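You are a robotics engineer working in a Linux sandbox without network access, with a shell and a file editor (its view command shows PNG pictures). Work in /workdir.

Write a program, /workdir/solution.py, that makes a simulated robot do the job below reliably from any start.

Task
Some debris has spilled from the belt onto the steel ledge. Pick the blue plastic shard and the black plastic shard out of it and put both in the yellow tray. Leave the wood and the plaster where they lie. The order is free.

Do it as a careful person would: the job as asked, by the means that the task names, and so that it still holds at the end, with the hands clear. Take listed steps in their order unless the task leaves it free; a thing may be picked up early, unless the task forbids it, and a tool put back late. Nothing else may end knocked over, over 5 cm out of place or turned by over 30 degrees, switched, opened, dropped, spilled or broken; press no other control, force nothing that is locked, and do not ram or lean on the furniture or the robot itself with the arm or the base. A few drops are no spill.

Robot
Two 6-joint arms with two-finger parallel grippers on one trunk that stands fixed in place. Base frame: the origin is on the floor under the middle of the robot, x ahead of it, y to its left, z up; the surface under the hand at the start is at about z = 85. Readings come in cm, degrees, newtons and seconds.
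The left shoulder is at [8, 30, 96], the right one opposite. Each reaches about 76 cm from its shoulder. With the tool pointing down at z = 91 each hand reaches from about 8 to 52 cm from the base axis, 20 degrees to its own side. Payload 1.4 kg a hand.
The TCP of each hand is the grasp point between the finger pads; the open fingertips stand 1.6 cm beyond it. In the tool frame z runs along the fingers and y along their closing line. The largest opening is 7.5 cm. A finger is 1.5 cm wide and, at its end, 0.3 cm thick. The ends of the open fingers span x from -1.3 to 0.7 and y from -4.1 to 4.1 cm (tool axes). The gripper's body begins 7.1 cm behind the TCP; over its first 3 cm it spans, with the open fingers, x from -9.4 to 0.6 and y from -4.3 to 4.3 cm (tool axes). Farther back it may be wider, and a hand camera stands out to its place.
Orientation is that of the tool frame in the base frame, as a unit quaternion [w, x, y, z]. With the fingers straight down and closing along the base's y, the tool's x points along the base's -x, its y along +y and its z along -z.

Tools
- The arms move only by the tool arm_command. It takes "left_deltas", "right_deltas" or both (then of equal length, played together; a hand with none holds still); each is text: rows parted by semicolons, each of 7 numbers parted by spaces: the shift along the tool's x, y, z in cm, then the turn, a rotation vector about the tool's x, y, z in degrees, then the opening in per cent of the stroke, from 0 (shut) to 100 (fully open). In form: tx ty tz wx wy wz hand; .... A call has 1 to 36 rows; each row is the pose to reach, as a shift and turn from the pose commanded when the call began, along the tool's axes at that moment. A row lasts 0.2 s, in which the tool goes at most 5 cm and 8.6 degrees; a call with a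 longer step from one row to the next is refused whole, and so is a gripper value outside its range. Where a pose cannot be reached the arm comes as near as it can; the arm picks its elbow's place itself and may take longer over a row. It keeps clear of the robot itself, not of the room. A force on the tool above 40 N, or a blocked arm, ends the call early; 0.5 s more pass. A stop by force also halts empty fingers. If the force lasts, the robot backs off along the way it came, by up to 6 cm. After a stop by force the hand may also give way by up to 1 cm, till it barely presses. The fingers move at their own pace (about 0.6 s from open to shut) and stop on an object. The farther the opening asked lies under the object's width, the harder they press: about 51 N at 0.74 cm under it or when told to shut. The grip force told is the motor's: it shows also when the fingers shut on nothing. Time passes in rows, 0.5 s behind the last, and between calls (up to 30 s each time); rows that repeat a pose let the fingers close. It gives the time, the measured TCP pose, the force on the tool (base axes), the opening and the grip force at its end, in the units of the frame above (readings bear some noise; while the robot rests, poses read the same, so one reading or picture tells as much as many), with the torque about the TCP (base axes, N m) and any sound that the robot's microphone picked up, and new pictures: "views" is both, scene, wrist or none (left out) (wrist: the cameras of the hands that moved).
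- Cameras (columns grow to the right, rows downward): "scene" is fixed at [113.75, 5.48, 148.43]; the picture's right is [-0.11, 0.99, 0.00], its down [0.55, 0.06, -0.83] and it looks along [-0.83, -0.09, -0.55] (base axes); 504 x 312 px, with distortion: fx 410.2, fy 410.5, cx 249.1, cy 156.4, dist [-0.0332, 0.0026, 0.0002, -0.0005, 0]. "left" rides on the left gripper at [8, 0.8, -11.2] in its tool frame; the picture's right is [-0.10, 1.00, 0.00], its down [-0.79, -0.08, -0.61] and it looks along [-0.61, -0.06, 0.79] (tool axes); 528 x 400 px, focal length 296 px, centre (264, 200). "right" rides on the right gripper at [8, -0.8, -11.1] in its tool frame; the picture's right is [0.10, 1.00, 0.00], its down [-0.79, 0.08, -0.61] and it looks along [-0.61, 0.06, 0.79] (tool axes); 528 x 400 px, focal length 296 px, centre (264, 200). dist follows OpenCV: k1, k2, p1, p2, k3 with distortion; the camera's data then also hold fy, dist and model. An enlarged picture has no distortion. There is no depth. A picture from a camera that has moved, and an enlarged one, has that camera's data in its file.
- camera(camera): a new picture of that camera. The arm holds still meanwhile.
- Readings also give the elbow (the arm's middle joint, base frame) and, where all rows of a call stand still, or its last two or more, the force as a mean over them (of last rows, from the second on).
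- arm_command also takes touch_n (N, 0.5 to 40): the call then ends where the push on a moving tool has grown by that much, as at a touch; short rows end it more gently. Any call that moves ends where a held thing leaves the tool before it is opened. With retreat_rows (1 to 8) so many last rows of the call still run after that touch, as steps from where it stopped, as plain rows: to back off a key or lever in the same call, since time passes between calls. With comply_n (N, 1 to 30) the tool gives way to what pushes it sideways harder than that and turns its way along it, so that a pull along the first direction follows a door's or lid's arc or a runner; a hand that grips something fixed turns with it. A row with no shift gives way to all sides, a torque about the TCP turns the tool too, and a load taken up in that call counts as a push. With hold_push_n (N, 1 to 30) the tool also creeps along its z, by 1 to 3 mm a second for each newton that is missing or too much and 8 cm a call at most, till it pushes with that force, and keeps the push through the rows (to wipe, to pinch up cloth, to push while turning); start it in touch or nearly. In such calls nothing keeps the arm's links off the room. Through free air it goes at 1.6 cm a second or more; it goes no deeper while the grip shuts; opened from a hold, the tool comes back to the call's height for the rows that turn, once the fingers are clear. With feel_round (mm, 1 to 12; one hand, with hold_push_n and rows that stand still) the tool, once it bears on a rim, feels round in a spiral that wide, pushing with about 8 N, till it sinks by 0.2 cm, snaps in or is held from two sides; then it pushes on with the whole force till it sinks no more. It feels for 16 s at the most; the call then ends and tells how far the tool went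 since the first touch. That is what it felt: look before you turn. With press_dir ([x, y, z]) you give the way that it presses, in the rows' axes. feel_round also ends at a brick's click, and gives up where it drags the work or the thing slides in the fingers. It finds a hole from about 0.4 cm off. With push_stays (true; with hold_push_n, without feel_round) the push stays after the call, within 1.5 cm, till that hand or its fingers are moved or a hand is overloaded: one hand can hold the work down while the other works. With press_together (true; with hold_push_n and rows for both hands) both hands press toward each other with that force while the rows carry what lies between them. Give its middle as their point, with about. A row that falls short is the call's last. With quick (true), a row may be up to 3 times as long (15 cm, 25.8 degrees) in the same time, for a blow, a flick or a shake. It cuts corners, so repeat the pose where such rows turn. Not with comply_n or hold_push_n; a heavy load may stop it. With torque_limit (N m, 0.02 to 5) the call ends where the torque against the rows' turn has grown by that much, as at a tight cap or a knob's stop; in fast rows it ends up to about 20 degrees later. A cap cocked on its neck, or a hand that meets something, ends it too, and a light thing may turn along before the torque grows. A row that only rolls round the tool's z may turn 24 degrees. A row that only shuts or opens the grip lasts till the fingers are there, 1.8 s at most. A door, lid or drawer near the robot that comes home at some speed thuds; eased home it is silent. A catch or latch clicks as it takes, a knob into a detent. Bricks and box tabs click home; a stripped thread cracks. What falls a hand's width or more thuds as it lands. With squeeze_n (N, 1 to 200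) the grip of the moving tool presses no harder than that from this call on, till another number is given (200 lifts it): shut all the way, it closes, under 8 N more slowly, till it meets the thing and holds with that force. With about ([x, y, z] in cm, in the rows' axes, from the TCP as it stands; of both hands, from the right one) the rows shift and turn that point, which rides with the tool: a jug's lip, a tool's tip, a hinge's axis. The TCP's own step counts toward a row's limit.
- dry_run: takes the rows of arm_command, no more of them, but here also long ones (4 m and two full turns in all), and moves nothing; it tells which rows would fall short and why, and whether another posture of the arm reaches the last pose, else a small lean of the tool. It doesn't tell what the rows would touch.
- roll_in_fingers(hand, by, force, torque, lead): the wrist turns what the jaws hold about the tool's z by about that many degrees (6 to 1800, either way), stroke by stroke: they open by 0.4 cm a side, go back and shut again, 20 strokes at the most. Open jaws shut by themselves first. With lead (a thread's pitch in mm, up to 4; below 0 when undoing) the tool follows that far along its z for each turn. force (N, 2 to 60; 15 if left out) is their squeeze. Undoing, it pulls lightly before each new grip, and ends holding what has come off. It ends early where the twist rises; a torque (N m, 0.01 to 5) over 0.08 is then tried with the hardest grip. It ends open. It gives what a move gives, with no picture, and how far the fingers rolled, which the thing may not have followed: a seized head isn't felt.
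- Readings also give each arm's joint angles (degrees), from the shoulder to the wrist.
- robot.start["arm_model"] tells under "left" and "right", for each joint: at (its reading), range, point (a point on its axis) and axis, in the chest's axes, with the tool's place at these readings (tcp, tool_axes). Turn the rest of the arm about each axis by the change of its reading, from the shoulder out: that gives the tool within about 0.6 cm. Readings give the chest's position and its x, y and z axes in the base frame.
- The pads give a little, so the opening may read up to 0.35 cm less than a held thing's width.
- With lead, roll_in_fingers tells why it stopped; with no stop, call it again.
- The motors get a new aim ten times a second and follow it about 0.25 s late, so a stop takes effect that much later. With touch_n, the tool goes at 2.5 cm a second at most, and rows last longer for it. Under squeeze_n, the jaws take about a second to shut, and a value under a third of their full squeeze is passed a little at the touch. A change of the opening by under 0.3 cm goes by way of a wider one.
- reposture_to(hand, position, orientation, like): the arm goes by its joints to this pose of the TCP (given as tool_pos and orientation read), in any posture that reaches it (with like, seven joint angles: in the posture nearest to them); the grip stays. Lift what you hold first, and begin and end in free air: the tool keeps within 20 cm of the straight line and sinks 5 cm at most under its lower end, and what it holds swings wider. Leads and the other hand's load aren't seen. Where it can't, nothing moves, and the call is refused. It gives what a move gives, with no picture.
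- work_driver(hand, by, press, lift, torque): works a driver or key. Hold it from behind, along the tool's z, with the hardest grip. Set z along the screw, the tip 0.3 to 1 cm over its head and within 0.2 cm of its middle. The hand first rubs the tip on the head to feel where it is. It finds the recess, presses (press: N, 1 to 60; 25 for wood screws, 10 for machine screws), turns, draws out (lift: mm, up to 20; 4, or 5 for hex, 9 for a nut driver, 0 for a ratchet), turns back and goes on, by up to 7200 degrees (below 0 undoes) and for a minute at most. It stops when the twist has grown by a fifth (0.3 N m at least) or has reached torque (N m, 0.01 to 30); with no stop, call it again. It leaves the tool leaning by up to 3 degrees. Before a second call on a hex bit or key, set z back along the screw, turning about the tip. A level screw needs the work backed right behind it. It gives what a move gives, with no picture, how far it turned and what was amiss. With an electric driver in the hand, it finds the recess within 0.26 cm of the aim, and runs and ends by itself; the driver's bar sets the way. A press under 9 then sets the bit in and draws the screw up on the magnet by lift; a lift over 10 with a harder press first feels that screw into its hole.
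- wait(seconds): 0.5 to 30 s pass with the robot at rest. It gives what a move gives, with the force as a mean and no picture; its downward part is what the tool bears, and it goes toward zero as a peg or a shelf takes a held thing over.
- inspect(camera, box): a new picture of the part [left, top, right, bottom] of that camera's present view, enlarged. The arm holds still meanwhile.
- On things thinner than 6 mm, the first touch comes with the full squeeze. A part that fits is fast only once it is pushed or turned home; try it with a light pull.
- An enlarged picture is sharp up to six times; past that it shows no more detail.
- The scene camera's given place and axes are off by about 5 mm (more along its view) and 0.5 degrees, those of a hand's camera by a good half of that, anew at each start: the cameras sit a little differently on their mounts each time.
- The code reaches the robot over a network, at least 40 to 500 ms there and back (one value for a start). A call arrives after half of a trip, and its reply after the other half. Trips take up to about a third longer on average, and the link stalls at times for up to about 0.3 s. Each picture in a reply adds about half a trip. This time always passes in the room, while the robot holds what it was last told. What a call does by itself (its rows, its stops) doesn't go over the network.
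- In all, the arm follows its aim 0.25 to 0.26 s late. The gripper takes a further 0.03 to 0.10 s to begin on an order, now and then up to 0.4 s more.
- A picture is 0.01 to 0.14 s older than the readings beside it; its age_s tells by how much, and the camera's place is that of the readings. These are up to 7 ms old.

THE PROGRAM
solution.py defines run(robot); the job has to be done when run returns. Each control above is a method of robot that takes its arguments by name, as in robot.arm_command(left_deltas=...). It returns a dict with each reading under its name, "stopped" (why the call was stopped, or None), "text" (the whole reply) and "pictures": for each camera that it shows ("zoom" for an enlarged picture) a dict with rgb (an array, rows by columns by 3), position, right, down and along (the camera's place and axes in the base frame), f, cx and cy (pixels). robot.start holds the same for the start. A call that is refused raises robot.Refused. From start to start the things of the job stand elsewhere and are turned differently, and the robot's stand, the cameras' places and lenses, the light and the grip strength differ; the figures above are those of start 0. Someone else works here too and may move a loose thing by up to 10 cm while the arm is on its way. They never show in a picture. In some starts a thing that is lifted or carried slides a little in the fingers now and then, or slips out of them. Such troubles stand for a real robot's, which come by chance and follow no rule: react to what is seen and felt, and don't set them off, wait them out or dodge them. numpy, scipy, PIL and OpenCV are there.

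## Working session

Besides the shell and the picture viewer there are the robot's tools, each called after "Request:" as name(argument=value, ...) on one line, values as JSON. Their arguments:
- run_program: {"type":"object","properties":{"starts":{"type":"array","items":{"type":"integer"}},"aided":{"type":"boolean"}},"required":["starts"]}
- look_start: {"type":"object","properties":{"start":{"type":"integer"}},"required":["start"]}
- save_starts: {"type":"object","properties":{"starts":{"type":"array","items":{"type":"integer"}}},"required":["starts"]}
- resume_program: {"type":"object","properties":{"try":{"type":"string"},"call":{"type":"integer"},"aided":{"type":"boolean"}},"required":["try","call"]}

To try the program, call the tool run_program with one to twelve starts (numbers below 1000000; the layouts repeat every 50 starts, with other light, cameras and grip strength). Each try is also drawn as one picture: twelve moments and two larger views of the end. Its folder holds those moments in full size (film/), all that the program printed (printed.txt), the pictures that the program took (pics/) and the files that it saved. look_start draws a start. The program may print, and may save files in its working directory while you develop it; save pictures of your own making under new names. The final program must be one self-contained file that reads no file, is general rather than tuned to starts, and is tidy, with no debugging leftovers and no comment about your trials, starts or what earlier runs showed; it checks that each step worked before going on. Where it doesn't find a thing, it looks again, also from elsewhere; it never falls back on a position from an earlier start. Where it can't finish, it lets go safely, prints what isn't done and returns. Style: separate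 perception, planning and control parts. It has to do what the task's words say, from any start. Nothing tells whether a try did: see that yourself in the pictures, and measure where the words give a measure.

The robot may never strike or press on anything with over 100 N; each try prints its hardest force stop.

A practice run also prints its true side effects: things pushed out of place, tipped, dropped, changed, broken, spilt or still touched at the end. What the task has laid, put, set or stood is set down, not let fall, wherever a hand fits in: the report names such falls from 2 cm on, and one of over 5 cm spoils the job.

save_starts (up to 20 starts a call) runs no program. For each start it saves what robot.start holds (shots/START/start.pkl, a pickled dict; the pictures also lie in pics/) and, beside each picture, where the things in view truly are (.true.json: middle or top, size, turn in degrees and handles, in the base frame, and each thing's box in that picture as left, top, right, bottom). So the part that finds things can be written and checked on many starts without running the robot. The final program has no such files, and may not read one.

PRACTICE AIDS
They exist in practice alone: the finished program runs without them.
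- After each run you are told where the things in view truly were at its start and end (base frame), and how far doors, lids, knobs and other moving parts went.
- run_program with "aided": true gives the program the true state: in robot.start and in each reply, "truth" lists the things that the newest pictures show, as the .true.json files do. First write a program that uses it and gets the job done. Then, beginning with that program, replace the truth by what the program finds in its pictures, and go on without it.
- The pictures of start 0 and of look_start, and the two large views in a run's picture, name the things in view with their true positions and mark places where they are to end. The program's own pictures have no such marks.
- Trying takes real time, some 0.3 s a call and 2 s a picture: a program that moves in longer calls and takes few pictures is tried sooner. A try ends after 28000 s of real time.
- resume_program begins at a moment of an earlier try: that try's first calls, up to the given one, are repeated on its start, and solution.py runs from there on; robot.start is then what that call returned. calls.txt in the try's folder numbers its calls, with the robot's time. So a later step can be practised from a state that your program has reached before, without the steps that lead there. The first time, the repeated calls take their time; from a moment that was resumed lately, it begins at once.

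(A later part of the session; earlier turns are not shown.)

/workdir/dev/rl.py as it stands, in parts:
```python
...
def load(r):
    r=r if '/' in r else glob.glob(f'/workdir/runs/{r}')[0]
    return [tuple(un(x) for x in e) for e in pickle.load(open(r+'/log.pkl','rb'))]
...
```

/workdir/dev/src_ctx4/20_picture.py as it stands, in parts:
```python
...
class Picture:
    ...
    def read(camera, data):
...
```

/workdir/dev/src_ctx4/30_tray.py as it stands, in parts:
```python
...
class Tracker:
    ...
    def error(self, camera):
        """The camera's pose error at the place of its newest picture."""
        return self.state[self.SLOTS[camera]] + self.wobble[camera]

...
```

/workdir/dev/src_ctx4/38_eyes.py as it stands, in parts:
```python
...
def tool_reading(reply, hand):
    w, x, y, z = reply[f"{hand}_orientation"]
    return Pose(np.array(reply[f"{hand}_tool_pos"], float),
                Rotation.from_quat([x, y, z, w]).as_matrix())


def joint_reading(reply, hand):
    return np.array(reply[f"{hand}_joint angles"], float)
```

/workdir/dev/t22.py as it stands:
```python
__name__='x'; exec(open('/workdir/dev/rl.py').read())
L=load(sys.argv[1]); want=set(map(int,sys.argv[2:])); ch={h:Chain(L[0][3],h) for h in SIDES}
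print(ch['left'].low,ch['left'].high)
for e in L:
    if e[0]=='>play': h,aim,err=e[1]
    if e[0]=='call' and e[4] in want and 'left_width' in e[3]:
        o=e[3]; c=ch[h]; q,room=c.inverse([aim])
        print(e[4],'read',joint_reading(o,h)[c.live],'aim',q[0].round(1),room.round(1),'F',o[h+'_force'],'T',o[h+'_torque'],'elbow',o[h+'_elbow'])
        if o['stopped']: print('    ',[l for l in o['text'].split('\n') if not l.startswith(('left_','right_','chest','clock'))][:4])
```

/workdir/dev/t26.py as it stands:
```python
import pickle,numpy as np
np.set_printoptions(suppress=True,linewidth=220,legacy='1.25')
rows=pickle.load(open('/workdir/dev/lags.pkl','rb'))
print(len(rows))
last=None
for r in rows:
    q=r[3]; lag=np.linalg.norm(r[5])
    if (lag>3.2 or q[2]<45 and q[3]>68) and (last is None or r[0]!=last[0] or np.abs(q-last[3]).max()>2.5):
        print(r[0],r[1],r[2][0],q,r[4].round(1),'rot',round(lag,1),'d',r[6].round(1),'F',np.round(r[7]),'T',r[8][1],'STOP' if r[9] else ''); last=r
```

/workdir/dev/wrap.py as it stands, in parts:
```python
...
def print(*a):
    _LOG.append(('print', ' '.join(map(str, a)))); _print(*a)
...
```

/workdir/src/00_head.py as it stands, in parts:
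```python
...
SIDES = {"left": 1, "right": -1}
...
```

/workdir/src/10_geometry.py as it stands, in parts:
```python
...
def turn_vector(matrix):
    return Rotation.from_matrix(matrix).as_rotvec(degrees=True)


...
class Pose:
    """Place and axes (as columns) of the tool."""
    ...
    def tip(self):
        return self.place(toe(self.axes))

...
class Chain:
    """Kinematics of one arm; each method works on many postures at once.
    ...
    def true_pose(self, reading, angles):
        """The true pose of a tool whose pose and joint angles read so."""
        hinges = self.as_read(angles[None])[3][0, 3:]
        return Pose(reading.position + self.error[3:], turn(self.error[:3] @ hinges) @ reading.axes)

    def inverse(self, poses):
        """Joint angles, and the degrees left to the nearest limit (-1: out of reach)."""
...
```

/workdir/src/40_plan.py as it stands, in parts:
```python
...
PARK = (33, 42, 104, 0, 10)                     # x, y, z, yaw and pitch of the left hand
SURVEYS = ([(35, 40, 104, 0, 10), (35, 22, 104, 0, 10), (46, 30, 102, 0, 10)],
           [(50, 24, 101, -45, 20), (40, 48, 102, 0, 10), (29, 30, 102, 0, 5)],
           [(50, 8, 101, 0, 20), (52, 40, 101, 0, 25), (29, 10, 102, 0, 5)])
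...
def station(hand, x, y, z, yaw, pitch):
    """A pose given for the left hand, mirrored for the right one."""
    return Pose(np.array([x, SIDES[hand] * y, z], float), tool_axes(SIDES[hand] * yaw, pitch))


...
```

```bash
cd /workdir && python3 dev/t26.py | cut -c1-200 | grep start59; python3 dev/t22.py 018_start59 52 53 54 55 72 73 74 75 76 88 89 90 91 92 93 94 95 | cut -c1-330; cat runs/019_start59/printed.txt | cut -c1-220; ls runs/019_start59 runs/019_start59/*/ | head -40
```

```text
/018_start59 37 r [27.2 43.3 43.6 85.  91.3 -1.4] [ 44.6 -10.7  96.5] rot 0.7 d [ 0.2 -0.1  0.3] F [4. 2. 3.] T 0.06 
/018_start59 49 l [12.  47.5 42.3 73.7 91.  10. ] [53.3 19.4 93.9] rot 0.6 d [0.  0.  0.4] F [-3.  1. -1.] T -0.08 
/018_start59 52 l [ 9.7 57.6 33.9 74.7 96.5 62.2] [57.7 18.8 89.7] rot 4.3 d [ 1.7 -0.6  0.4] F [ 0. -1. -0.] T -0.5 
/018_start59 54 l [ 9.7 62.8 29.2 68.3 97.3 63.9] [61.7 18.2 88. ] rot 15.1 d [ 6.9 -2.   0.2] F [ 1.  0. -2.] T -0.06 STOP
/018_start59 67 l [ -0.3  37.2  84.4  47.8  75.  102.8] [53.3 21.8 85.9] rot 4.5 d [ 0.4 -1.6  2.6] F [ 4. -2.  4.] T 0.06 
/018_start59 72 l [ 5.9 51.9 42.3 77.1 96.9 58. ] [54.5 23.  90.4] rot 0.8 d [-0.6 -0.2  1. ] F [-4. -0.  0.] T 0.01 
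/018_start59 83 l [10.9 58.7 39.4 73.7 98.3 67.6] [56.2 18.5 86.1] rot 2.4 d [-1.1 -0.  -0.5] F [14. -3.  2.] T 0.04 
/018_start59 87 l [10.8 57.8 42.  71.4 98.3 67.6] [56.4 18.5 85.7] rot 1.8 d [-0.9 -0.   0.3] F [ 8. -2.  2.] T -0.02 
/018_start59 89 l [10.9 61.1 28.3 66.  98.3 67.5] [63.2 17.  90.5] rot 14.1 d [ 6.  -1.5  0.8] F [-4.  0. -2.] T -0.1 STOP
/018_start59 90 l [10.7 63.6 31.1 70.  98.1 66.6] [60.2 17.7 86. ] rot 58.1 d [ 7.2 -5.  -7.7] F [ 6. -2.  1.] T 0.12 STOP
/018_start59 94 l [10.6 56.6 28.7 71.7 97.4 66.4] [60.9 17.4 93.8] rot 102.3 d [10.4 -6.3 -5.9] F [ 9. -1.  1.] T 0.13 STOP
/018_start59 95 l [27.6 44.8 35.1 76.3 99.3 24.7] [50.6  7.6 99.6] rot 0.6 d [ 0.2 -0.  -0.2] F [ 8. -4.  3.] T 0.05 
/018_start59 112 l [ 4.9 53.4 41.5 76.7 89.9 50.8] [54.4 22.1 89.8] rot 2.4 d [ 0.4 -0.3  0.8] F [-10.   1.  -4.] T -0.11 
/018_start59 114 l [ 4.3 59.3 35.6 75.4 90.4 51.6] [56.6 22.6 87.5] rot 6.3 d [ 2.9 -0.3 -0.1] F [10. -0. -0.] T -0.62 
/018_start59 116 l [ 4.9 55.7 42.4 77.4 90.8 51.7] [53.6 22.6 87.6] rot 4.5 d [ 1.8 -0.2 -0.1] F [ 0.  0. -3.] T -0.47 
/018_start59 117 l [ 4.9 57.8 38.6 76.4 90.7 51.7] [55.2 22.4 87.5] rot 5.9 d [ 2.6 -0.3 -0.2] F [ 8.  0. -1.] T -0.61 
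/018_start59 119 l [ 4.8 56.9 43.2 77.5 90.5 51.5] [53.1 22.7 86.2] rot 2.4 d [ 1.2 -0.1 -0.3] F [ 8. -0. -0.] T -0.2 
/018_start59 137 l [ 5.1 53.9 39.8 76.6 90.7 51.7] [55.1 22.1 90.1] rot 4.9 d [ 1.7 -0.2  0.9] F [-10.   1.  -4.] T -0.4 
/018_start59 138 l [ 39.1  46.   37.9  79.7  91.6 -27.6] [44.8  2.1 97.1] rot 2.7 d [ 0.7 -0.4  0.4] F [-4.  4. -3.] T -0.12 
/018_start59 162 r [ 46.2  55.8  27.4  82.4 105.1  42.4] [41.9  5.3 93.8] rot 0.9 d [0.4 0.3 0.5] F [-7. -8. -3.] T 0.01 
/018_start59 166 l [-1.7 49.5 42.4 78.  80.  86.8] [57.  24.2 94. ] rot 4.6 d [1.6 0.2 0.8] F [ 4. -0.  2.] T -0.28 
[-148.  -88.    2.  -88.    2. -118.] [173. 118. 175.  88. 178. 118.]
52 read [ 9.7 57.6 33.9 74.7 96.5 62.2] aim [ 9.5 57.9 33.6 79.  96.7 62.6] [7.9] F [0.0, -0.8, -0.3] T [-0.13, -0.5, -0.05] elbow [30.08, 26.0, 110.2]
53 read [ 9.7 57.6 33.9 74.7 96.5 62.2] aim [ 9.5 57.9 33.6 79.  96.7 62.6] [7.9] F [0.2, -0.3, -0.4] T [-0.11, -0.48, -0.06] elbow [30.08, 26.0, 110.2]
54 read [ 9.7 62.8 29.2 68.3 97.3 63.9] aim [ 9.2 60.3 32.5 82.4 97.7 63.6] [5.6] F [0.9, 0.1, -1.7] T [-0.02, -0.06, 0.0] elbow [31.09, 25.74, 107.94]
     ["left joints allow a turn about the tool's z of: [0.0, -50.0]", 'stops so far: 1, the hardest at 40 N', 'stopped in row 8 (left hand): the force on the tool passed its limit at 40 N (the readings are from after the stop); the commanded pose is now the measured one']
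55 read [14.3 35.8 63.1 57.6 95.2 13. ] aim [14.3 34.8 66.1 54.1 95.  12.5] [16.] F [9.1, -1.9, 2.8] T [0.01, 0.07, 0.02] elbow [22.97, 25.86, 117.39]
72 read [ 5.9 51.9 42.3 77.1 96.9 58. ] aim [ 5.6 52.6 43.5 74.8 97.  58.3] [10.4] F [-4.1, -0.2, 0.2] T [0.0, 0.01, -0.02] elbow [28.92, 27.66, 112.4]
73 read [ 5.9 51.9 42.3 77.1 96.9 58. ] aim [ 5.6 52.6 43.5 74.8 97.  58.3] [10.4] F [-4.2, 0.8, -1.0] T [-0.04, -0.04, -0.07] elbow [28.92, 27.66, 112.4]
74 read [ 4.7 53.7 45.9 72.6 96.9 58. ] aim [ 4.9 52.8 46.9 70.  96.8 58.4] [11.2] F [9.6, 0.7, 1.4] T [0.01, 0.04, -0.03] elbow [29.08, 28.01, 111.69]
75 read [ 4.7 53.7 45.9 72.6 96.9 58. ] aim [ 4.9 52.8 46.9 70.  96.8 58.4] [11.2] F [9.8, -0.5, 0.8] T [0.05, 0.04, -0.03] elbow [29.08, 28.01, 111.69]
76 read [ 5.4 51.9 49.5 69.1 96.8 58.4] aim [ 5.6 50.7 50.9 66.2 96.8 58.8] [12.2] F [9.6, -1.0, 1.0] T [0.01, 0.07, -0.02] elbow [28.38, 27.65, 112.15]
88 read [10.8 57.7 42.4 71.  98.3 67.6] aim [10.6 58.1 42.3 69.  98.4 67.5] [10.1] F [-2.4, 0.0, -0.5] T [0.01, 0.02, 0.03] elbow [29.96, 25.23, 110.13]
89 read [10.9 61.1 28.3 66.  98.3 67.5] aim [10.6 63.4 22.2 83.8 98.4 67.5] [4.2] F [-4.5, 0.2, -2.3] T [0.0, -0.1, 0.05] elbow [30.84, 25.33, 108.67]
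     ["left joints allow a turn about the tool's z of: [0.0, -50.0]", 'stops so far: 2, the hardest at 40 N', 'stopped in row 7 (left hand): the force on the tool passed its limit at 40 N (the readings are from after the stop); the commanded pose is now the measured one']
90 read [10.7 63.6 31.1 70.  98.1 66.6] aim [ 8.7 45.5 46.1 72.8 91.3  6.7] [11.] F [6.3, -1.8, 0.7] T [0.0, 0.12, -0.04] elbow [31.19, 25.01, 107.58]
     ["left joints allow a turn about the tool's z of: [10.0, -50.0]", 'stops so far: 3, the hardest at 40 N', 'stopped in row 2 (left hand): the force on the tool passed its limit at 40 N (the readings are from after the stop); the commanded pose is now the measured one']
91 read [10.8 63.1 29.9 69.3 97.8 66.4] aim [10.7 70.8  7.8 85.7 98.1 66.6] [-1.] F [-3.9, 1.3, -2.2] T [-0.01, 0.09, -0.1] elbow [31.11, 25.2, 107.9]
     ["left joints allow a turn about the tool's z of: [0.0, -50.0]", 'stops so far: 4, the hardest at 40 N', 'stopped in row 4 (left hand): the force on the tool passed its limit at 40 N (the readings are from after the stop); the commanded pose is now the measured one']
92 read [10.9 64.1 29.9 70.5 97.8 66.6] aim [12.9 53.5 31.4 79.6 92.1 10.9] [7.4] F [13.7, -1.6, 1.3] T [-0.01, 0.13, -0.06] elbow [31.18, 25.19, 107.34]
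     ["left joints allow a turn about the tool's z of: [10.0, -50.0]", 'stops so far: 5, the hardest at 40 N', 'stopped in row 3 (left hand): the force on the tool passed its limit at 40 N (the readings are from after the stop); the commanded pose is now the measured one']
93 read [10.8 62.8 29.3 69.4 97.6 66.6] aim [10.8 63.8 22.  78.4 97.8 66.7] [-1.] F [5.6, -1.1, 0.9] T [-0.03, 0.07, -0.02] elbow [30.95, 24.99, 108.25]
     ["left hand out of reach, approached as far as the arm can: row 4 (row 4: the arm can't take that pose from this posture; short by 0.6 cm and 0.0 degrees)", "left joints allow a turn about the tool's z of: [0.0, -50.0]", 'stops so far: 6, the hardest at 40 N', 'stopped in row 5 (left hand): the force on the tool passed its 
94 read [10.6 56.6 28.7 71.7 97.4 66.4] aim [  6.9  28.5  61.5  68.4  77.7 -38.1] [14.9] F [9.3, -1.3, 1.2] T [0.02, 0.13, -0.06] elbow [29.65, 25.59, 110.79]
     ["left joints allow a turn about the tool's z of: [0.0, -50.0]", 'stops so far: 7, the hardest at 40 N', 'stopped in row 8 (left hand): the force on the tool passed its limit at 40 N (the readings are from after the stop); the commanded pose is now the measured one']
95 read [27.6 44.8 35.1 76.3 99.3 24.7] aim [27.6 45.4 33.5 77.5 98.9 24.4] [7.9] F [7.9, -4.1, 3.4] T [-0.01, 0.05, 0.02] elbow [24.34, 20.38, 114.96]
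[56.42, 18.88, 88.39] [10.7, 56.8, 0.0, 41.7, 72.0, 98.5, 67.8] F [-5.8, 0.9, -2.6] T [-0.02, -0.06, 0.03]  ["left joints allow a turn about the tool's z of: [20.0, -50.0]"]
[56.47, 18.83, 89.55] [10.7, 56.4, 0.0, 39.9, 73.6, 98.5, 67.8] F [-6.6, 1.3, -0.8] T [-0.01, -0.07, 0.02]  ["left joints allow a turn about the tool's z of: [20.0, -50.0]"]
[56.55, 18.88, 90.57] [10.7, 56.2, 0.0, 37.8, 75.2, 98.5, 67.8] F [-9.6, 2.4, -1.6] T [-0.02, -0.07, 0.01]  ["left joints allow a turn about the tool's z of: [20.0, -50.0]"]
[57.31, 18.72, 91.08] [10.7, 56.9, 0.0, 35.7, 75.0, 98.5, 67.8] F [-2.8, 0.4, -1.6] T [-0.07, -0.24, 0.02]  ["left joints allow a turn about the tool's z of: [10.0, -50.0]"]
[58.62, 18.47, 91.78] [10.7, 57.8, 0.0, 33.0, 73.7, 98.5, 67.8] F [-13.1, 2.7, -4.7] T [-0.12, -0.64, 0.01]  ["left joints allow a turn about the tool's z of: [10.0, -50.0]"]
[60.47, 18.1, 92.72] [10.7, 58.9, 0.0, 29.6, 71.5, 98.5, 67.8] F [-14.7, 3.2, -6.9] T [-0.24, -1.18, 0.03]  ["left joints allow a turn about the tool's z of: [10.0, -50.0]"]
[61.18, 17.96, 91.25] [10.8, 60.0, 0.0, 31.0, 68.5, 98.6, 67.8] F [13.2, -1.8, 0.8] T [0.0, -0.09, 0.01] stopped in row 3 (left hand): the force on the tool passed i ["left joints allow a turn about the tool's z of: [10.
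runs/019_start59:
calls.txt
film
film.png
pics
printed.txt
solution.py

runs/019_start59/film/:
00_0s.png
01_19s.png
02_36s.png
03_58s.png
04_75s.png
05_94s.png
06_113s.png
07_135s.png
08_166s.png
09_186s.png
10_224s.png
11_243s.png

runs/019_start59/pics/:
126_scene.json
126_scene.png
127_zoom.json
127_zoom.png
```

```bash
cd /workdir && cat > dev/t27.py <<'E'
# joints that the TRUE pose would need, against the lag
__name__='x'; exec(open('/workdir/dev/rl.py').read())
out=[]
for r in sorted(glob.glob('/workdir/runs/01[0-8]*')):
    try: L=pickle.load(open(r+'/log.pkl','rb'))
    except Exception: continue
    ch={h:Chain(L[0][3],h) for h in SIDES}; free={h:Chain(L[0][3],h) for h in SIDES}
    for c in free.values(): c.high=c.high+[0,0,0,40,0,30]; c.low=c.low-[0,0,0,0,0,30]
    errs={h:[e[1][2] for e in L if e[0]=='>play' and e[1][0]==h] for h in SIDES}
    todo={h:[] for h in SIDES}
    for e in L:
        if e[0]=='>play': h,aim=e[1][0],Pose(e[1][1]['position'],e[1][1]['axes'])
        elif e[0]=='call' and e[4] and 'left_width' in e[3] and not e[3]['stopped'] and 'out of reach' not in e[3]['text']:
            o=e[3]; q=joint_reading(o,h)[ch[h].live]; R=tool_reading(o,h); ch[h].error=np.median(errs[h],axis=0)
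            if R.tip[2]>86.5: todo[h].append((ch[h].true_pose(R,q),e[4],q,np.linalg.norm(turn_vector(R.axes@aim.axes.T)),o[h+'_torque'][1]))
    for h in SIDES:
        if todo[h]:
            Q,room=free[h].inverse([t[0] for t in todo[h]])
            out+=[(r[-11:],h[0],t[1],t[2],qq.round(1),round(t[3],1),t[4],ch[h].error.round(1),ro) for t,qq,ro in zip(todo[h],Q,room)]
out.sort(key=lambda t:-t[4][3]); seen=set(); n=0
for t in out:
    k=(t[0],t[1],round(t[4][3]),round(t[5]))
    if k in seen: continue
    seen.add(k); n+=1
    if n<45: print(*t[:3],'read',t[3][1:4],'true',t[4][1:4],'lag',t[5],'T',t[6],t[7][:3],'' if t[8]>0 else 'X')
E
python3 dev/t27.py
```

```text
018_start59 l 167 read [49.4 42.7 77.9] true [ 67.6   7.5 100.7] lag 4.5 T -0.39 [5.8 0.2 1.7] 
018_start59 l 166 read [49.5 42.4 78. ] true [ 67.4   8.  100.4] lag 4.6 T -0.28 [5.8 0.2 1.7] 
013_start18 r 345 read [48.3 27.  84. ] true [61.6  2.  97.9] lag 0.7 T -0.04 [2.4 0.4 0.6] X
018_start59 l 95 read [44.8 35.1 76.3] true [62.   2.  97.4] lag 0.6 T 0.05 [5.8 0.2 1.7] X
018_start53 r 34 read [40.1 50.  83.7] true [50.1 32.2 96.5] lag 1.3 T -0.05 [ 5.1 -1.7 -0.1] 
018_start59 l 118 read [57.4 40.2 76.9] true [72.6 11.6 95.6] lag 5.6 T -0.56 [5.8 0.2 1.7] X
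018_start59 l 137 read [53.9 39.8 76.6] true [69.3 10.8 95.6] lag 4.9 T -0.4 [5.8 0.2 1.7] X
18_start106 l 92 read [57.6 33.7 84.1] true [67.2 14.8 95.5] lag 2.1 T -0.16 [ 2.4 -2.8 -4.8] X
018_start59 l 73 read [51.9 42.3 77.1] true [66.3 15.6 95.3] lag 0.9 T -0.04 [5.8 0.2 1.7] X
18_start106 l 87 read [56.8 36.5 83.7] true [66.  18.6 94.8] lag 0.6 T -0.01 [ 2.4 -2.8 -4.8] 
018_start53 l 97 read [48.  39.1 79.8] true [59.7 17.2 94.8] lag 0.8 T 0.0 [ 5.  -1.9  1.8] X
/013_start8 l 91 read [55.8 37.4 85.4] true [63.1 21.8 94.7] lag 0.6 T -0.05 [ 1.1 -1.6  5.8] 
018_start59 l 112 read [53.4 41.5 76.7] true [67.5 15.3 94.5] lag 2.4 T -0.11 [5.8 0.2 1.7] X
018_start59 l 116 read [55.7 42.4 77.4] true [68.4 19.2 93.6] lag 4.5 T -0.47 [5.8 0.2 1.7] 
018_start53 l 86 read [47.9 35.8 81.5] true [56.3 20.3 93.2] lag 1.6 T -0.08 [ 5.  -1.9  1.8] X
018_start59 l 72 read [51.9 42.3 77.1] true [64.3 19.6 93.1] lag 0.8 T 0.01 [5.8 0.2 1.7] X
018_start59 l 138 read [46.  37.9 79.7] true [56.  20.1 92.9] lag 2.7 T -0.12 [5.8 0.2 1.7] X
013_start18 r 168 read [50.3 23.2 83.6] true [58.3  8.7 92.4] lag 2.4 T -0.28 [2.4 0.4 0.6] X
18_start106 l 86 read [46.4 39.5 83.1] true [53.9 25.2 92.4] lag 0.5 T -0.04 [ 2.4 -2.8 -4.8] 
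018_start53 l 85 read [42.3 44.5 80.6] true [50.6 30.  91.9] lag 19.2 T 0.01 [ 5.  -1.9  1.8] 
18_start113 l 52 read [55.6 38.2 77.9] true [68.  13.6 91.8] lag 0.9 T -0.05 [ 2.  -0.9  0.1] X
018_start53 l 133 read [47.5 46.6 81.8] true [54.3 35.1 91.7] lag 0.4 T -0.06 [ 5.  -1.9  1.8] 
/013_start8 l 86 read [55.4 39.9 83.1] true [61.5 26.9 91.1] lag 0.6 T -0.03 [ 1.1 -1.6  5.8] 
018_start59 l 50 read [47.5 42.2 73.8] true [61.  17.3 90.9] lag 0.5 T -0.06 [5.8 0.2 1.7] X
018_start59 l 49 read [47.5 42.3 73.7] true [60.9 17.5 90.8] lag 0.6 T -0.08 [5.8 0.2 1.7] X
18_start107 r 115 read [47.7 29.2 81.9] true [54.8 15.5 90.5] lag 0.9 T -0.02 [2.4 0.3 1. ] X
014_start18 r 193 read [52.2 30.  74.8] true [67.2  2.  90.4] lag 0.7 T -0.1 [2.4 0.2 0.3] X
018_start59 l 140 read [49.8 45.5 77. ] true [59.9 27.9 90.2] lag 2.2 T 0.03 [5.8 0.2 1.7] 
/013_start8 l 84 read [45.3 42.8 83.1] true [50.6 31.6 90.1] lag 0.6 T -0.03 [ 1.1 -1.6  5.8] 
018_start59 l 117 read [57.8 38.6 76.4] true [68.  20.2 90.1] lag 5.9 T -0.61 [5.8 0.2 1.7] X
018_start59 l 124 read [54.4 45.2 75.3] true [65.2 26.  89.5] lag 0.3 T 0.05 [5.8 0.2 1.7] 
18_start107 r 40 read [54.2 39.7 82.9] true [58.6 31.9 88.8] lag 1.0 T -0.02 [2.4 0.3 1. ] 
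18_start107 r 34 read [44.8 41.2 83.2] true [48.7 34.3 88.6] lag 0.5 T -0.02 [2.4 0.3 1. ] 
18_start107 r 33 read [44.8 41.2 83.2] true [48.7 34.4 88.5] lag 0.5 T 0.02 [2.4 0.3 1. ] 
18_start107 r 35 read [54.4 40.4 82.2] true [58.8 32.5 88.2] lag 0.8 T 0.03 [2.4 0.3 1. ] 
018_start59 l 145 read [49.4 47.1 75.7] true [58.9 30.8 88.2] lag 2.4 T -0.05 [5.8 0.2 1.7] 
018_start53 r 9 read [ 9.5 79.5 81.6] true [14.3 73.4 88.1] lag 0.4 T -0.05 [ 5.1 -1.7 -0.1] 
018_start62 l 117 read [44.7 41.6 83.9] true [47.7 36.1 87.9] lag 0.6 T 0.15 [1.5 0.1 0.4] 
013_start10 l 88 read [56.  38.9 82.9] true [60.  31.8 87.8] lag 0.6 T 0.0 [ 1.8 -0.5  0.7] 
018_start53 l 103 read [36.9 64.5 80.8] true [41.9 57.4 87.7] lag 0.6 T -0.01 [ 5.  -1.9  1.8] 
018_start53 r 1 read [ 7.7 82.5 81.6] true [12.2 77.  87.7] lag 1.1 T -0.04 [ 5.1 -1.7 -0.1] 
/013_start8 l 7 read [31.  55.  83.6] true [33.6 49.7 87.5] lag 0.4 T -0.05 [ 1.1 -1.6  5.8] 
/013_start8 l 6 read [31.  55.  83.6] true [33.5 49.8 87.4] lag 0.4 T -0.02 [ 1.1 -1.6  5.8] 
013_start15 l 90 read [53.7 42.  81.2] true [58.  34.4 87.2] lag 0.6 T -0.07 [ 2.6  0.7 -0.9] 
```

```bash
cd /workdir && python3 dev/rl.py 018_start53 82 94 | cut -c1-250; python3 dev/t22.py 018_start53 83 84 85 86 87 88 89| cut -c1-300; python3 - <<'E'
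__name__='x'; exec(open('/workdir/dev/rl.py').read())
L=load('018_start53')
for e in L:
    if e[0]=='>play': err=e[1][2]
    if e[0]=='call' and 84<=e[4]<=89:
        print(e[4],err.round(1),[l[:330] for l in e[3]['text'].split('\n') if 'reach' in l], len(e[2].get('left_deltas','').split(';')))
c=Chain(L[0][3],'left')
for st in [PARK]+[s for ss in SURVEYS for s in ss]:
    print(st,[c.inverse([station('left',*st[:4],st[4]-d)])[0][0,2:4].round() for d in (0,6)])
E
```

```text
82 193s set_fingers<grip l tip [41.14 23.58 84.94] lag [-0.4  -0.11  1.49] [-1.   0.3 -0.4] w 3.26 F 10.1    blue[41.2, 24.6, 85.2]104 tray[43.5, 1.1, 88.7]-174 black[37.6, -2.0, 85.8]-133 wood[43.8, 28.5, 85.2]96
83 194s set_fingers<grip l tip [41.14 23.57 84.93] lag [-0.4  -0.12  1.48] [-1.   0.3 -0.4] w 3.26 F 9.9   
84 196s glide<shift<lift l tip [41.21 23.66 88.24] lag [-0.33 -0.03 -0.69] [-0.3  1.  -0.2] w 3.24 F -1.4    blue[41.3, 24.7, 88.3]104 tilt1
85 205s follow<go<put_in_tray l tip [44.1   6.82 96.73] lag [-0.81  3.26  0.61] [-2.6  2.2 18.9] w 3.24 F -6.4    blue[45.1, 6.9, 96.5]-37 tilt9
86 206s follow<go<put_in_tray l tip [45.28  3.49 96.42] lag [ 0.43 -0.09  0.32] [-0.9 -1.1  0.7] w 3.24 F -3.4    blue[46.0, 3.6, 95.9]-56 tilt11
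87 207s rest<put_in_tray<advance l tip [45.29  3.49 96.42] lag [ 0.44 -0.09  0.32] [-0.9 -1.1  0.7] w 3.24 F -3.1   
   ('print', 'blue shard: a pose is out of reach')
88 216s follow<go<free_hands l tip [40.37 23.99 93.55] lag [-1.46  0.3   4.97] [ 0.4 -0.6 -0.4] w 3.24 F 2.7    blue[40.5, 24.3, 94.7]103
89 218s follow<go<free_hands l tip [42.18 23.76 89.12] lag [0.34 0.07 0.54] [ 0.4 -0.7 -0.4] w 3.24 F 2.0    blue[42.3, 24.2, 90.2]103
90 220s glide<shift<lower l tip [42.09 23.74 85.34] lag [0.26 0.05 0.4 ] [ 0.4 -0.6 -0.4] w 3.24 F 1.0    blue[42.2, 24.2, 86.5]103
91 221s glide<shift<lower l tip [41.95 23.72 85.05] lag [0.12 0.03 0.46] [ 0.4 -0.5 -0.4] w 3.24 F 0.8    blue[42.1, 24.2, 86.2]103
92 222s glide<shift<lower l tip [41.97 23.76 84.69] lag [0.14 0.07 0.45] [ 0.4 -0.6 -0.4] w 3.24 F 1.0    blue[42.1, 24.2, 85.8]103
93 224s glide<shift<lower l tip [42.01 23.71 84.32] lag [0.18 0.02 0.43] [ 0.4 -0.6 -0.4] w 3.24 F 2.4    blue[42.2, 24.2, 85.4]103
94 225s set_fingers<set_down<free_ha l tip [42.   23.69 84.29] lag [0.17 0.   0.4 ] [ 0.3 -0.6 -0.1] w 4.17 F 2.1    blue[42.2, 24.2, 85.1]103
[-148.  -88.    2.  -88.    2. -118.] [173. 118. 175.  88. 178. 118.]
83 read [  4.   18.  110.2  47.4  90.9  98.3] aim [  4.3  19.8 111.3  44.2  92.   98.9] [15.9] F [-1.7, 0.9, 9.9] T [0.04, 0.26, -0.06] elbow [16.19, 29.26, 121.16]
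84 read [  4.1  16.1 104.5  55.6  91.5  98.7] aim [  4.3  15.5 103.7  56.1  92.   98.9] [17.8] F [0.7, 0.3, -1.4] T [-0.06, -0.04, -0.02] elbow [15.66, 29.2, 121.52]
85 read [ 33.7  42.3  44.5  80.6  92.4 -12.5] aim [ 38.   48.2  36.   82.4  92.5 -27.6] [5.6] F [-9.9, 6.8, -6.4] T [-0.08, 0.01, 0.07] elbow [22.25, 18.89, 115.6]
86 read [ 37.7  47.9  35.8  81.5  92.5 -27.1] aim [ 38.   48.2  36.   82.4  92.5 -27.6] [5.6] F [-6.6, 5.0, -3.4] T [-0.13, -0.08, 0.03] elbow [23.01, 16.7, 113.7]
87 read [ 37.7  47.9  35.8  81.5  92.5 -27.1] aim [ 38.   48.2  36.   82.4  92.5 -27.6] [5.6] F [-6.9, 5.5, -3.1] T [-0.13, -0.14, 0.03] elbow [23.01, 16.7, 113.7]
88 read [ 4.3 11.1 96.  68.1 91.1 98.4] aim [  4.5  16.5 100.9  58.5  90.7  99. ] [18.5] F [2.0, -1.1, 2.7] T [0.01, 0.06, -0.02] elbow [12.94, 29.33, 121.7]
89 read [ 4.5 16.3 99.8 59.1 91.1 98.6] aim [  4.5  16.5 100.9  58.5  90.7  99. ] [18.5] F [-0.6, 0.1, 2.0] T [0.05, 0.02, -0.02] elbow [15.38, 29.15, 121.19]
84 [ 5.4 -1.9  1.6 -0.1  0.2 -0.2] [] 8
85 [ 5.4 -1.9  1.6 -0.1  0.2 -0.2] [] 36
86 [ 5.4 -1.9  1.6 -0.1  0.2 -0.2] [] 5
87 [ 5.4 -1.9  1.6 -0.1  0.2 -0.2] [] 1
88 [ 4.1 -0.9  1.5 -0.2  0.7 -1.2] [] 36
89 [ 4.1 -0.9  1.5 -0.2  0.7 -1.2] [] 4
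(33, 42, 104, 0, 10) [array([82., 81.]), array([76., 87.])]
(35, 40, 104, 0, 10) [array([79., 81.]), array([73., 88.])]
(35, 22, 104, 0, 10) [array([81., 81.]), array([74., 88.])]
(46, 30, 102, 0, 10) [array([52., 85.]), array([32., 88.])]
(50, 24, 101, -45, 20) [array([51., 78.]), array([36., 88.])]
(40, 48, 102, 0, 10) [array([59., 84.]), array([48., 88.])]
(29, 30, 102, 0, 5) [array([98., 80.]), array([94., 85.])]
(50, 8, 101, 0, 20) [array([11., 88.]), array([32., 80.])]
(52, 40, 101, 0, 25) [array([54., 67.]), array([35., 82.])]
(29, 10, 102, 0, 5) [array([82., 83.]), array([77., 88.])]
```

```bash
cd /workdir && cat dev/t14.py; cat dev/t8.py; cat dev/t17.py; python3 - <<'E'
import json,glob,numpy as np,cv2
for n in range(20):
    T=json.load(open(f'/workdir/shots/{n}/pics/000_scene.true.json')); T=T['things'] if isinstance(T,dict) else T
    im=cv2.imread(f'/workdir/shots/{n}/pics/000_scene.png')
    o=[]
    for t in T:
        if t['name'].startswith('plastic') and t['name']!='plastic tray' and t['size'][0]!=4.5:
            l,tp,r,b=t['box']; p=im[max(0,tp):b,max(0,l):r].reshape(-1,3).astype(float)
            bl=((p[:,0]-p[:,1:].mean(1))/(p.mean(1)+10)>0.25).mean() if len(p) else -1
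            if bl>0.03 or t['size'][0]==7.9: o.append(f"{t['name'][8:]}{t['size'][0]}@{t['centre'][:2]} y{t['yaw']:.0f} b{bl:.2f}")
    print(n,o)
E
```

```text
# detection regression on dev/set
__name__='x'; exec(open('/workdir/dev/rl.py').read())
ims=[]
for f in sorted(glob.glob(f'/workdir/dev/set/{sys.argv[1] if len(sys.argv)>1 else ""}*.pkl')):
    S=pickle.load(open(f,'rb')); t0=time.time(); line={k:'' for k in SHARDS}
    for n,where,d,T in S:
        p=Picture(**d)
        for k in SHARDS:
            if k.colour not in T: continue
            c=np.array(T[k.colour]['centre']); ex='examine' in where and p.camera!='scene'
            px=p.project(c); inview=(px>15).all() and (px<np.array(p.rgb.shape[1::-1])-15).all() and not p.hidden[int(px[1]),int(px[0])] and p.depth(c)>2
            tray=Tray(np.array(T['tray']['centre'][:2]),T['tray']['yaw']); inview=inview and (tray.clearance(np.linspace(c+.3*UP,p.position,200))>0).all()
            if ex and not(inview and np.linalg.norm(p.position-c)<30): continue
            F=find_shards(p,k,around(c,15),85,.05) if ex else find_shards(p,k,WORK_AREA,85,.1)
            good=[s for s in F if np.linalg.norm(s.middle-c[:2])<3.5]; bad=[s for s in F if np.linalg.norm(s.middle-c[:2])>=3.5]
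            tag=('E' if ex else p.camera[0])+str(n)
            if good: line[k]+=f' {tag}:{good[0].doubt:.1f}'
            elif inview: line[k]+=f' {tag}:MISS'
            for b in bad[:2]: line[k]+=f' [{tag} {b.middle.round(0)}:{b.doubt:.1f}]'
            for s,txt in [(b.middle,'FALSE') for b in bad[:1]]+([(c[:2],'MISS')] if inview and not good and p.camera!='scene' else []):
                q=np.int32(p.project(at_height(s,85.4))); im=cv2.copyMakeBorder(p.rgb[...,::-1].copy(),50,50,50,50,0)[q[1]:q[1]+100,q[0]:q[0]+100]
                if im.shape[:2]==(100,100): im=cv2.resize(im,None,fx=2,fy=2); cv2.putText(im,f'{f[-6:-4]} {tag} {k.colour[:3]} {txt}',(3,14),0,.45,(0,0,255),1); ims.append(im)
    for k in SHARDS: print(f[-15:-4],k.colour,line[k])
    print('  ',round(time.time()-t0),'s',flush=True)
if ims: montage(ims[:48],'/workdir/dev/m1.png',8)
exec(open('/workdir/dev/t17.py').read())
# planner on synthetic outlines
BLUE=np.array([[-3.6,-1.5],[.87,-1.7],[3.9,.23],[2,1.7],[-3.6,1.5]]); WOOD=np.array([[1.05,.1],[2.2,-.65],[3.6,.3],[1.9,1.1]])
BLACK=np.array([[-2,-.85],[2.2,-.85],[1.3,.85],[-2,.85]])
def yp0(p): return f"y{np.degrees(np.arctan2(-p.axes[0,1],p.axes[1,1])):.0f}p{np.degrees(np.arcsin(-p.axes[2,0])):.0f}"
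def dense(P): return np.concatenate([np.linspace(a,b,5) for a,b in zip(P,np.roll(P,1,0))])
for s in map(int,sys.argv[1:] or range(20)):
    o=pickle.load(open(f'/workdir/shots/{s}/start.pkl','rb')); T={}; TH=[]
    for f in glob.glob(f'/workdir/shots/{s}/pics/*.true.json'): th=json.load(open(f))['things']; TH+=th; T.update(truths({'truth':th}))
    CL=[dense((np.array([[1,1],[-1,1],[-1,-1],[1,-1]])*t['size'][:2]/2)@spin(t['yaw']).T+t['centre'][:2]) for t in TH if t['name'] in('pine stick','chipboard chip','plywood chip','small plasterboard piece') and t['centre'][0]<66]
    CL=np.concatenate(CL)
    tray=Tray(np.array(T['tray']['centre'][:2]),T['tray']['yaw']); out=f'{s:2d}'
    for k,h,poly in((SHARDS[0],'right',BLACK),(SHARDS[1],'left',BLUE)):
        if k.colour not in T: continue
        t0=time.time(); t=T[k.colour]; put=lambda p:hull(p@spin(t['yaw']).T+t['centre'][:2])
        sh=Sighting(k,put(poly),85,0,put(WOOD) if h=='left' else None,CL[np.linalg.norm(CL-t['centre'][:2],axis=1)<16])
        ch=Chain(o,h); pl=Planner(ch,tray,[]); park=station(h,*PARK)
        out+=f' || {k.colour}'+simulate(pl,sh)
    print(out,flush=True)
# planner on logged sightings: simulate the steps
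__name__='x'; exec(open('/workdir/dev/rl.py').read())
def yp(p): return f"y{np.degrees(np.arctan2(-p.axes[0,1],p.axes[1,1])):.0f}p{np.degrees(np.arcsin(-p.axes[2,0])):.0f}r{np.degrees(np.arcsin(p.axes[2,1])):.0f}"
def dense(P): return rim_of(hull(P),20)[0]
def simulate(pl,sh):
    out=''; first=sh; t0=time.time()
    for n in range(8):
        g=pl.landing(sh)
        if g is None: return out+' NONE'
        if g.slide is not None:
            out+=f' SLIDE{g.slide.round(0)}{yp(g.pose)}c{g.cost:.0f}'; sh=replace(sh,outline=sh.outline+.75*g.slide,wood=None if sh.wood is None else sh.wood+.75*g.slide)
        elif sh.wood is not None:
            try: r=pl.wood_rest(sh,first,g.pose,g.opening)
            except Setback as s: return out+f' wood {yp(g.pose)} {s}'
            w=sh.wood+(r.tip-g.pose.tip)[:2]; out+=f' wood {yp(g.pose)}c{g.cost:.0f} rest {yp(r)} off{np.linalg.norm(centroid(w)-centroid(first.wood)):.1f}'; sh=replace(sh,wood=None,clutter=np.r_[sh.clutter,dense(w)])
        else: return out+f' grasp {yp(g.pose)}c{g.cost:.0f} {time.time()-t0:.0f}s'
    return out+' LOOP'
if __name__=='x' and 't17' in sys.argv[0]:
  for r in sorted(sum((glob.glob(f'/workdir/runs/{a}*') for a in sys.argv[1:]),[])):
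    L=load(r); done=set()
    for e in L:
        if e[0]=='study': last=e
        if e[0]=='>home_in' and e[1][1].kind not in done:
            h,sh,g,state=e[1]; done.add(sh.kind); p,z,s0=last[1]; k=[k for k in SHARDS if k.colour==sh.kind.colour][0]
            sh=study(p,z,find_shards(p,k,around(s0.middle,15),85,.05)[0]); ch=Chain(L[0][3],h); ch.error=state[Tracker.SLOTS[h]]
            print(r[-7:],k.colour,simulate(Planner(ch,Tray(state[:2],state[2]),[]),sh),flush=True)
0 ['shard7.9@[49.5, 23.1] y-48 b0.20']
1 ['shard7.9@[45.3, 30.6] y-178 b0.15']
2 ['shard7.9@[51.7, 30.7] y7 b0.28']
3 ['shard7.9@[41.8, 24.4] y103 b0.18']
4 ['shard7.9@[49.1, 27.1] y99 b0.41']
5 ['shard7.9@[56.7, 29.9] y-150 b0.41']
6 ['shard7.9@[40.7, 34.0] y167 b0.05']
7 ['shard7.9@[53.1, 31.5] y31 b0.22']
8 ['shard7.9@[46.8, 24.1] y-43 b0.29']
9 ['shard7.9@[54.1, 19.4] y45 b0.14']
10 ['shard7.9@[60.4, 26.7] y-62 b0.28']
11 ['shard7.9@[42.8, 24.5] y56 b0.17']
12 ['shard7.9@[54.4, 21.4] y-167 b0.25']
13 ['shard7.9@[53.9, 36.5] y-52 b0.26']
14 ['shard7.9@[52.4, 38.9] y139 b0.29']
15 ['shard7.9@[56.6, 34.9] y35 b0.03']
16 ['shard7.9@[64.3, 29.0] y88 b0.21']
17 ['shard7.9@[48.8, 27.6] y-177 b0.11']
18 ['shard7.9@[49.2, 18.3] y-93 b0.18']
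19 ['shard7.9@[46.3, 30.0] y-81 b0.27']
```

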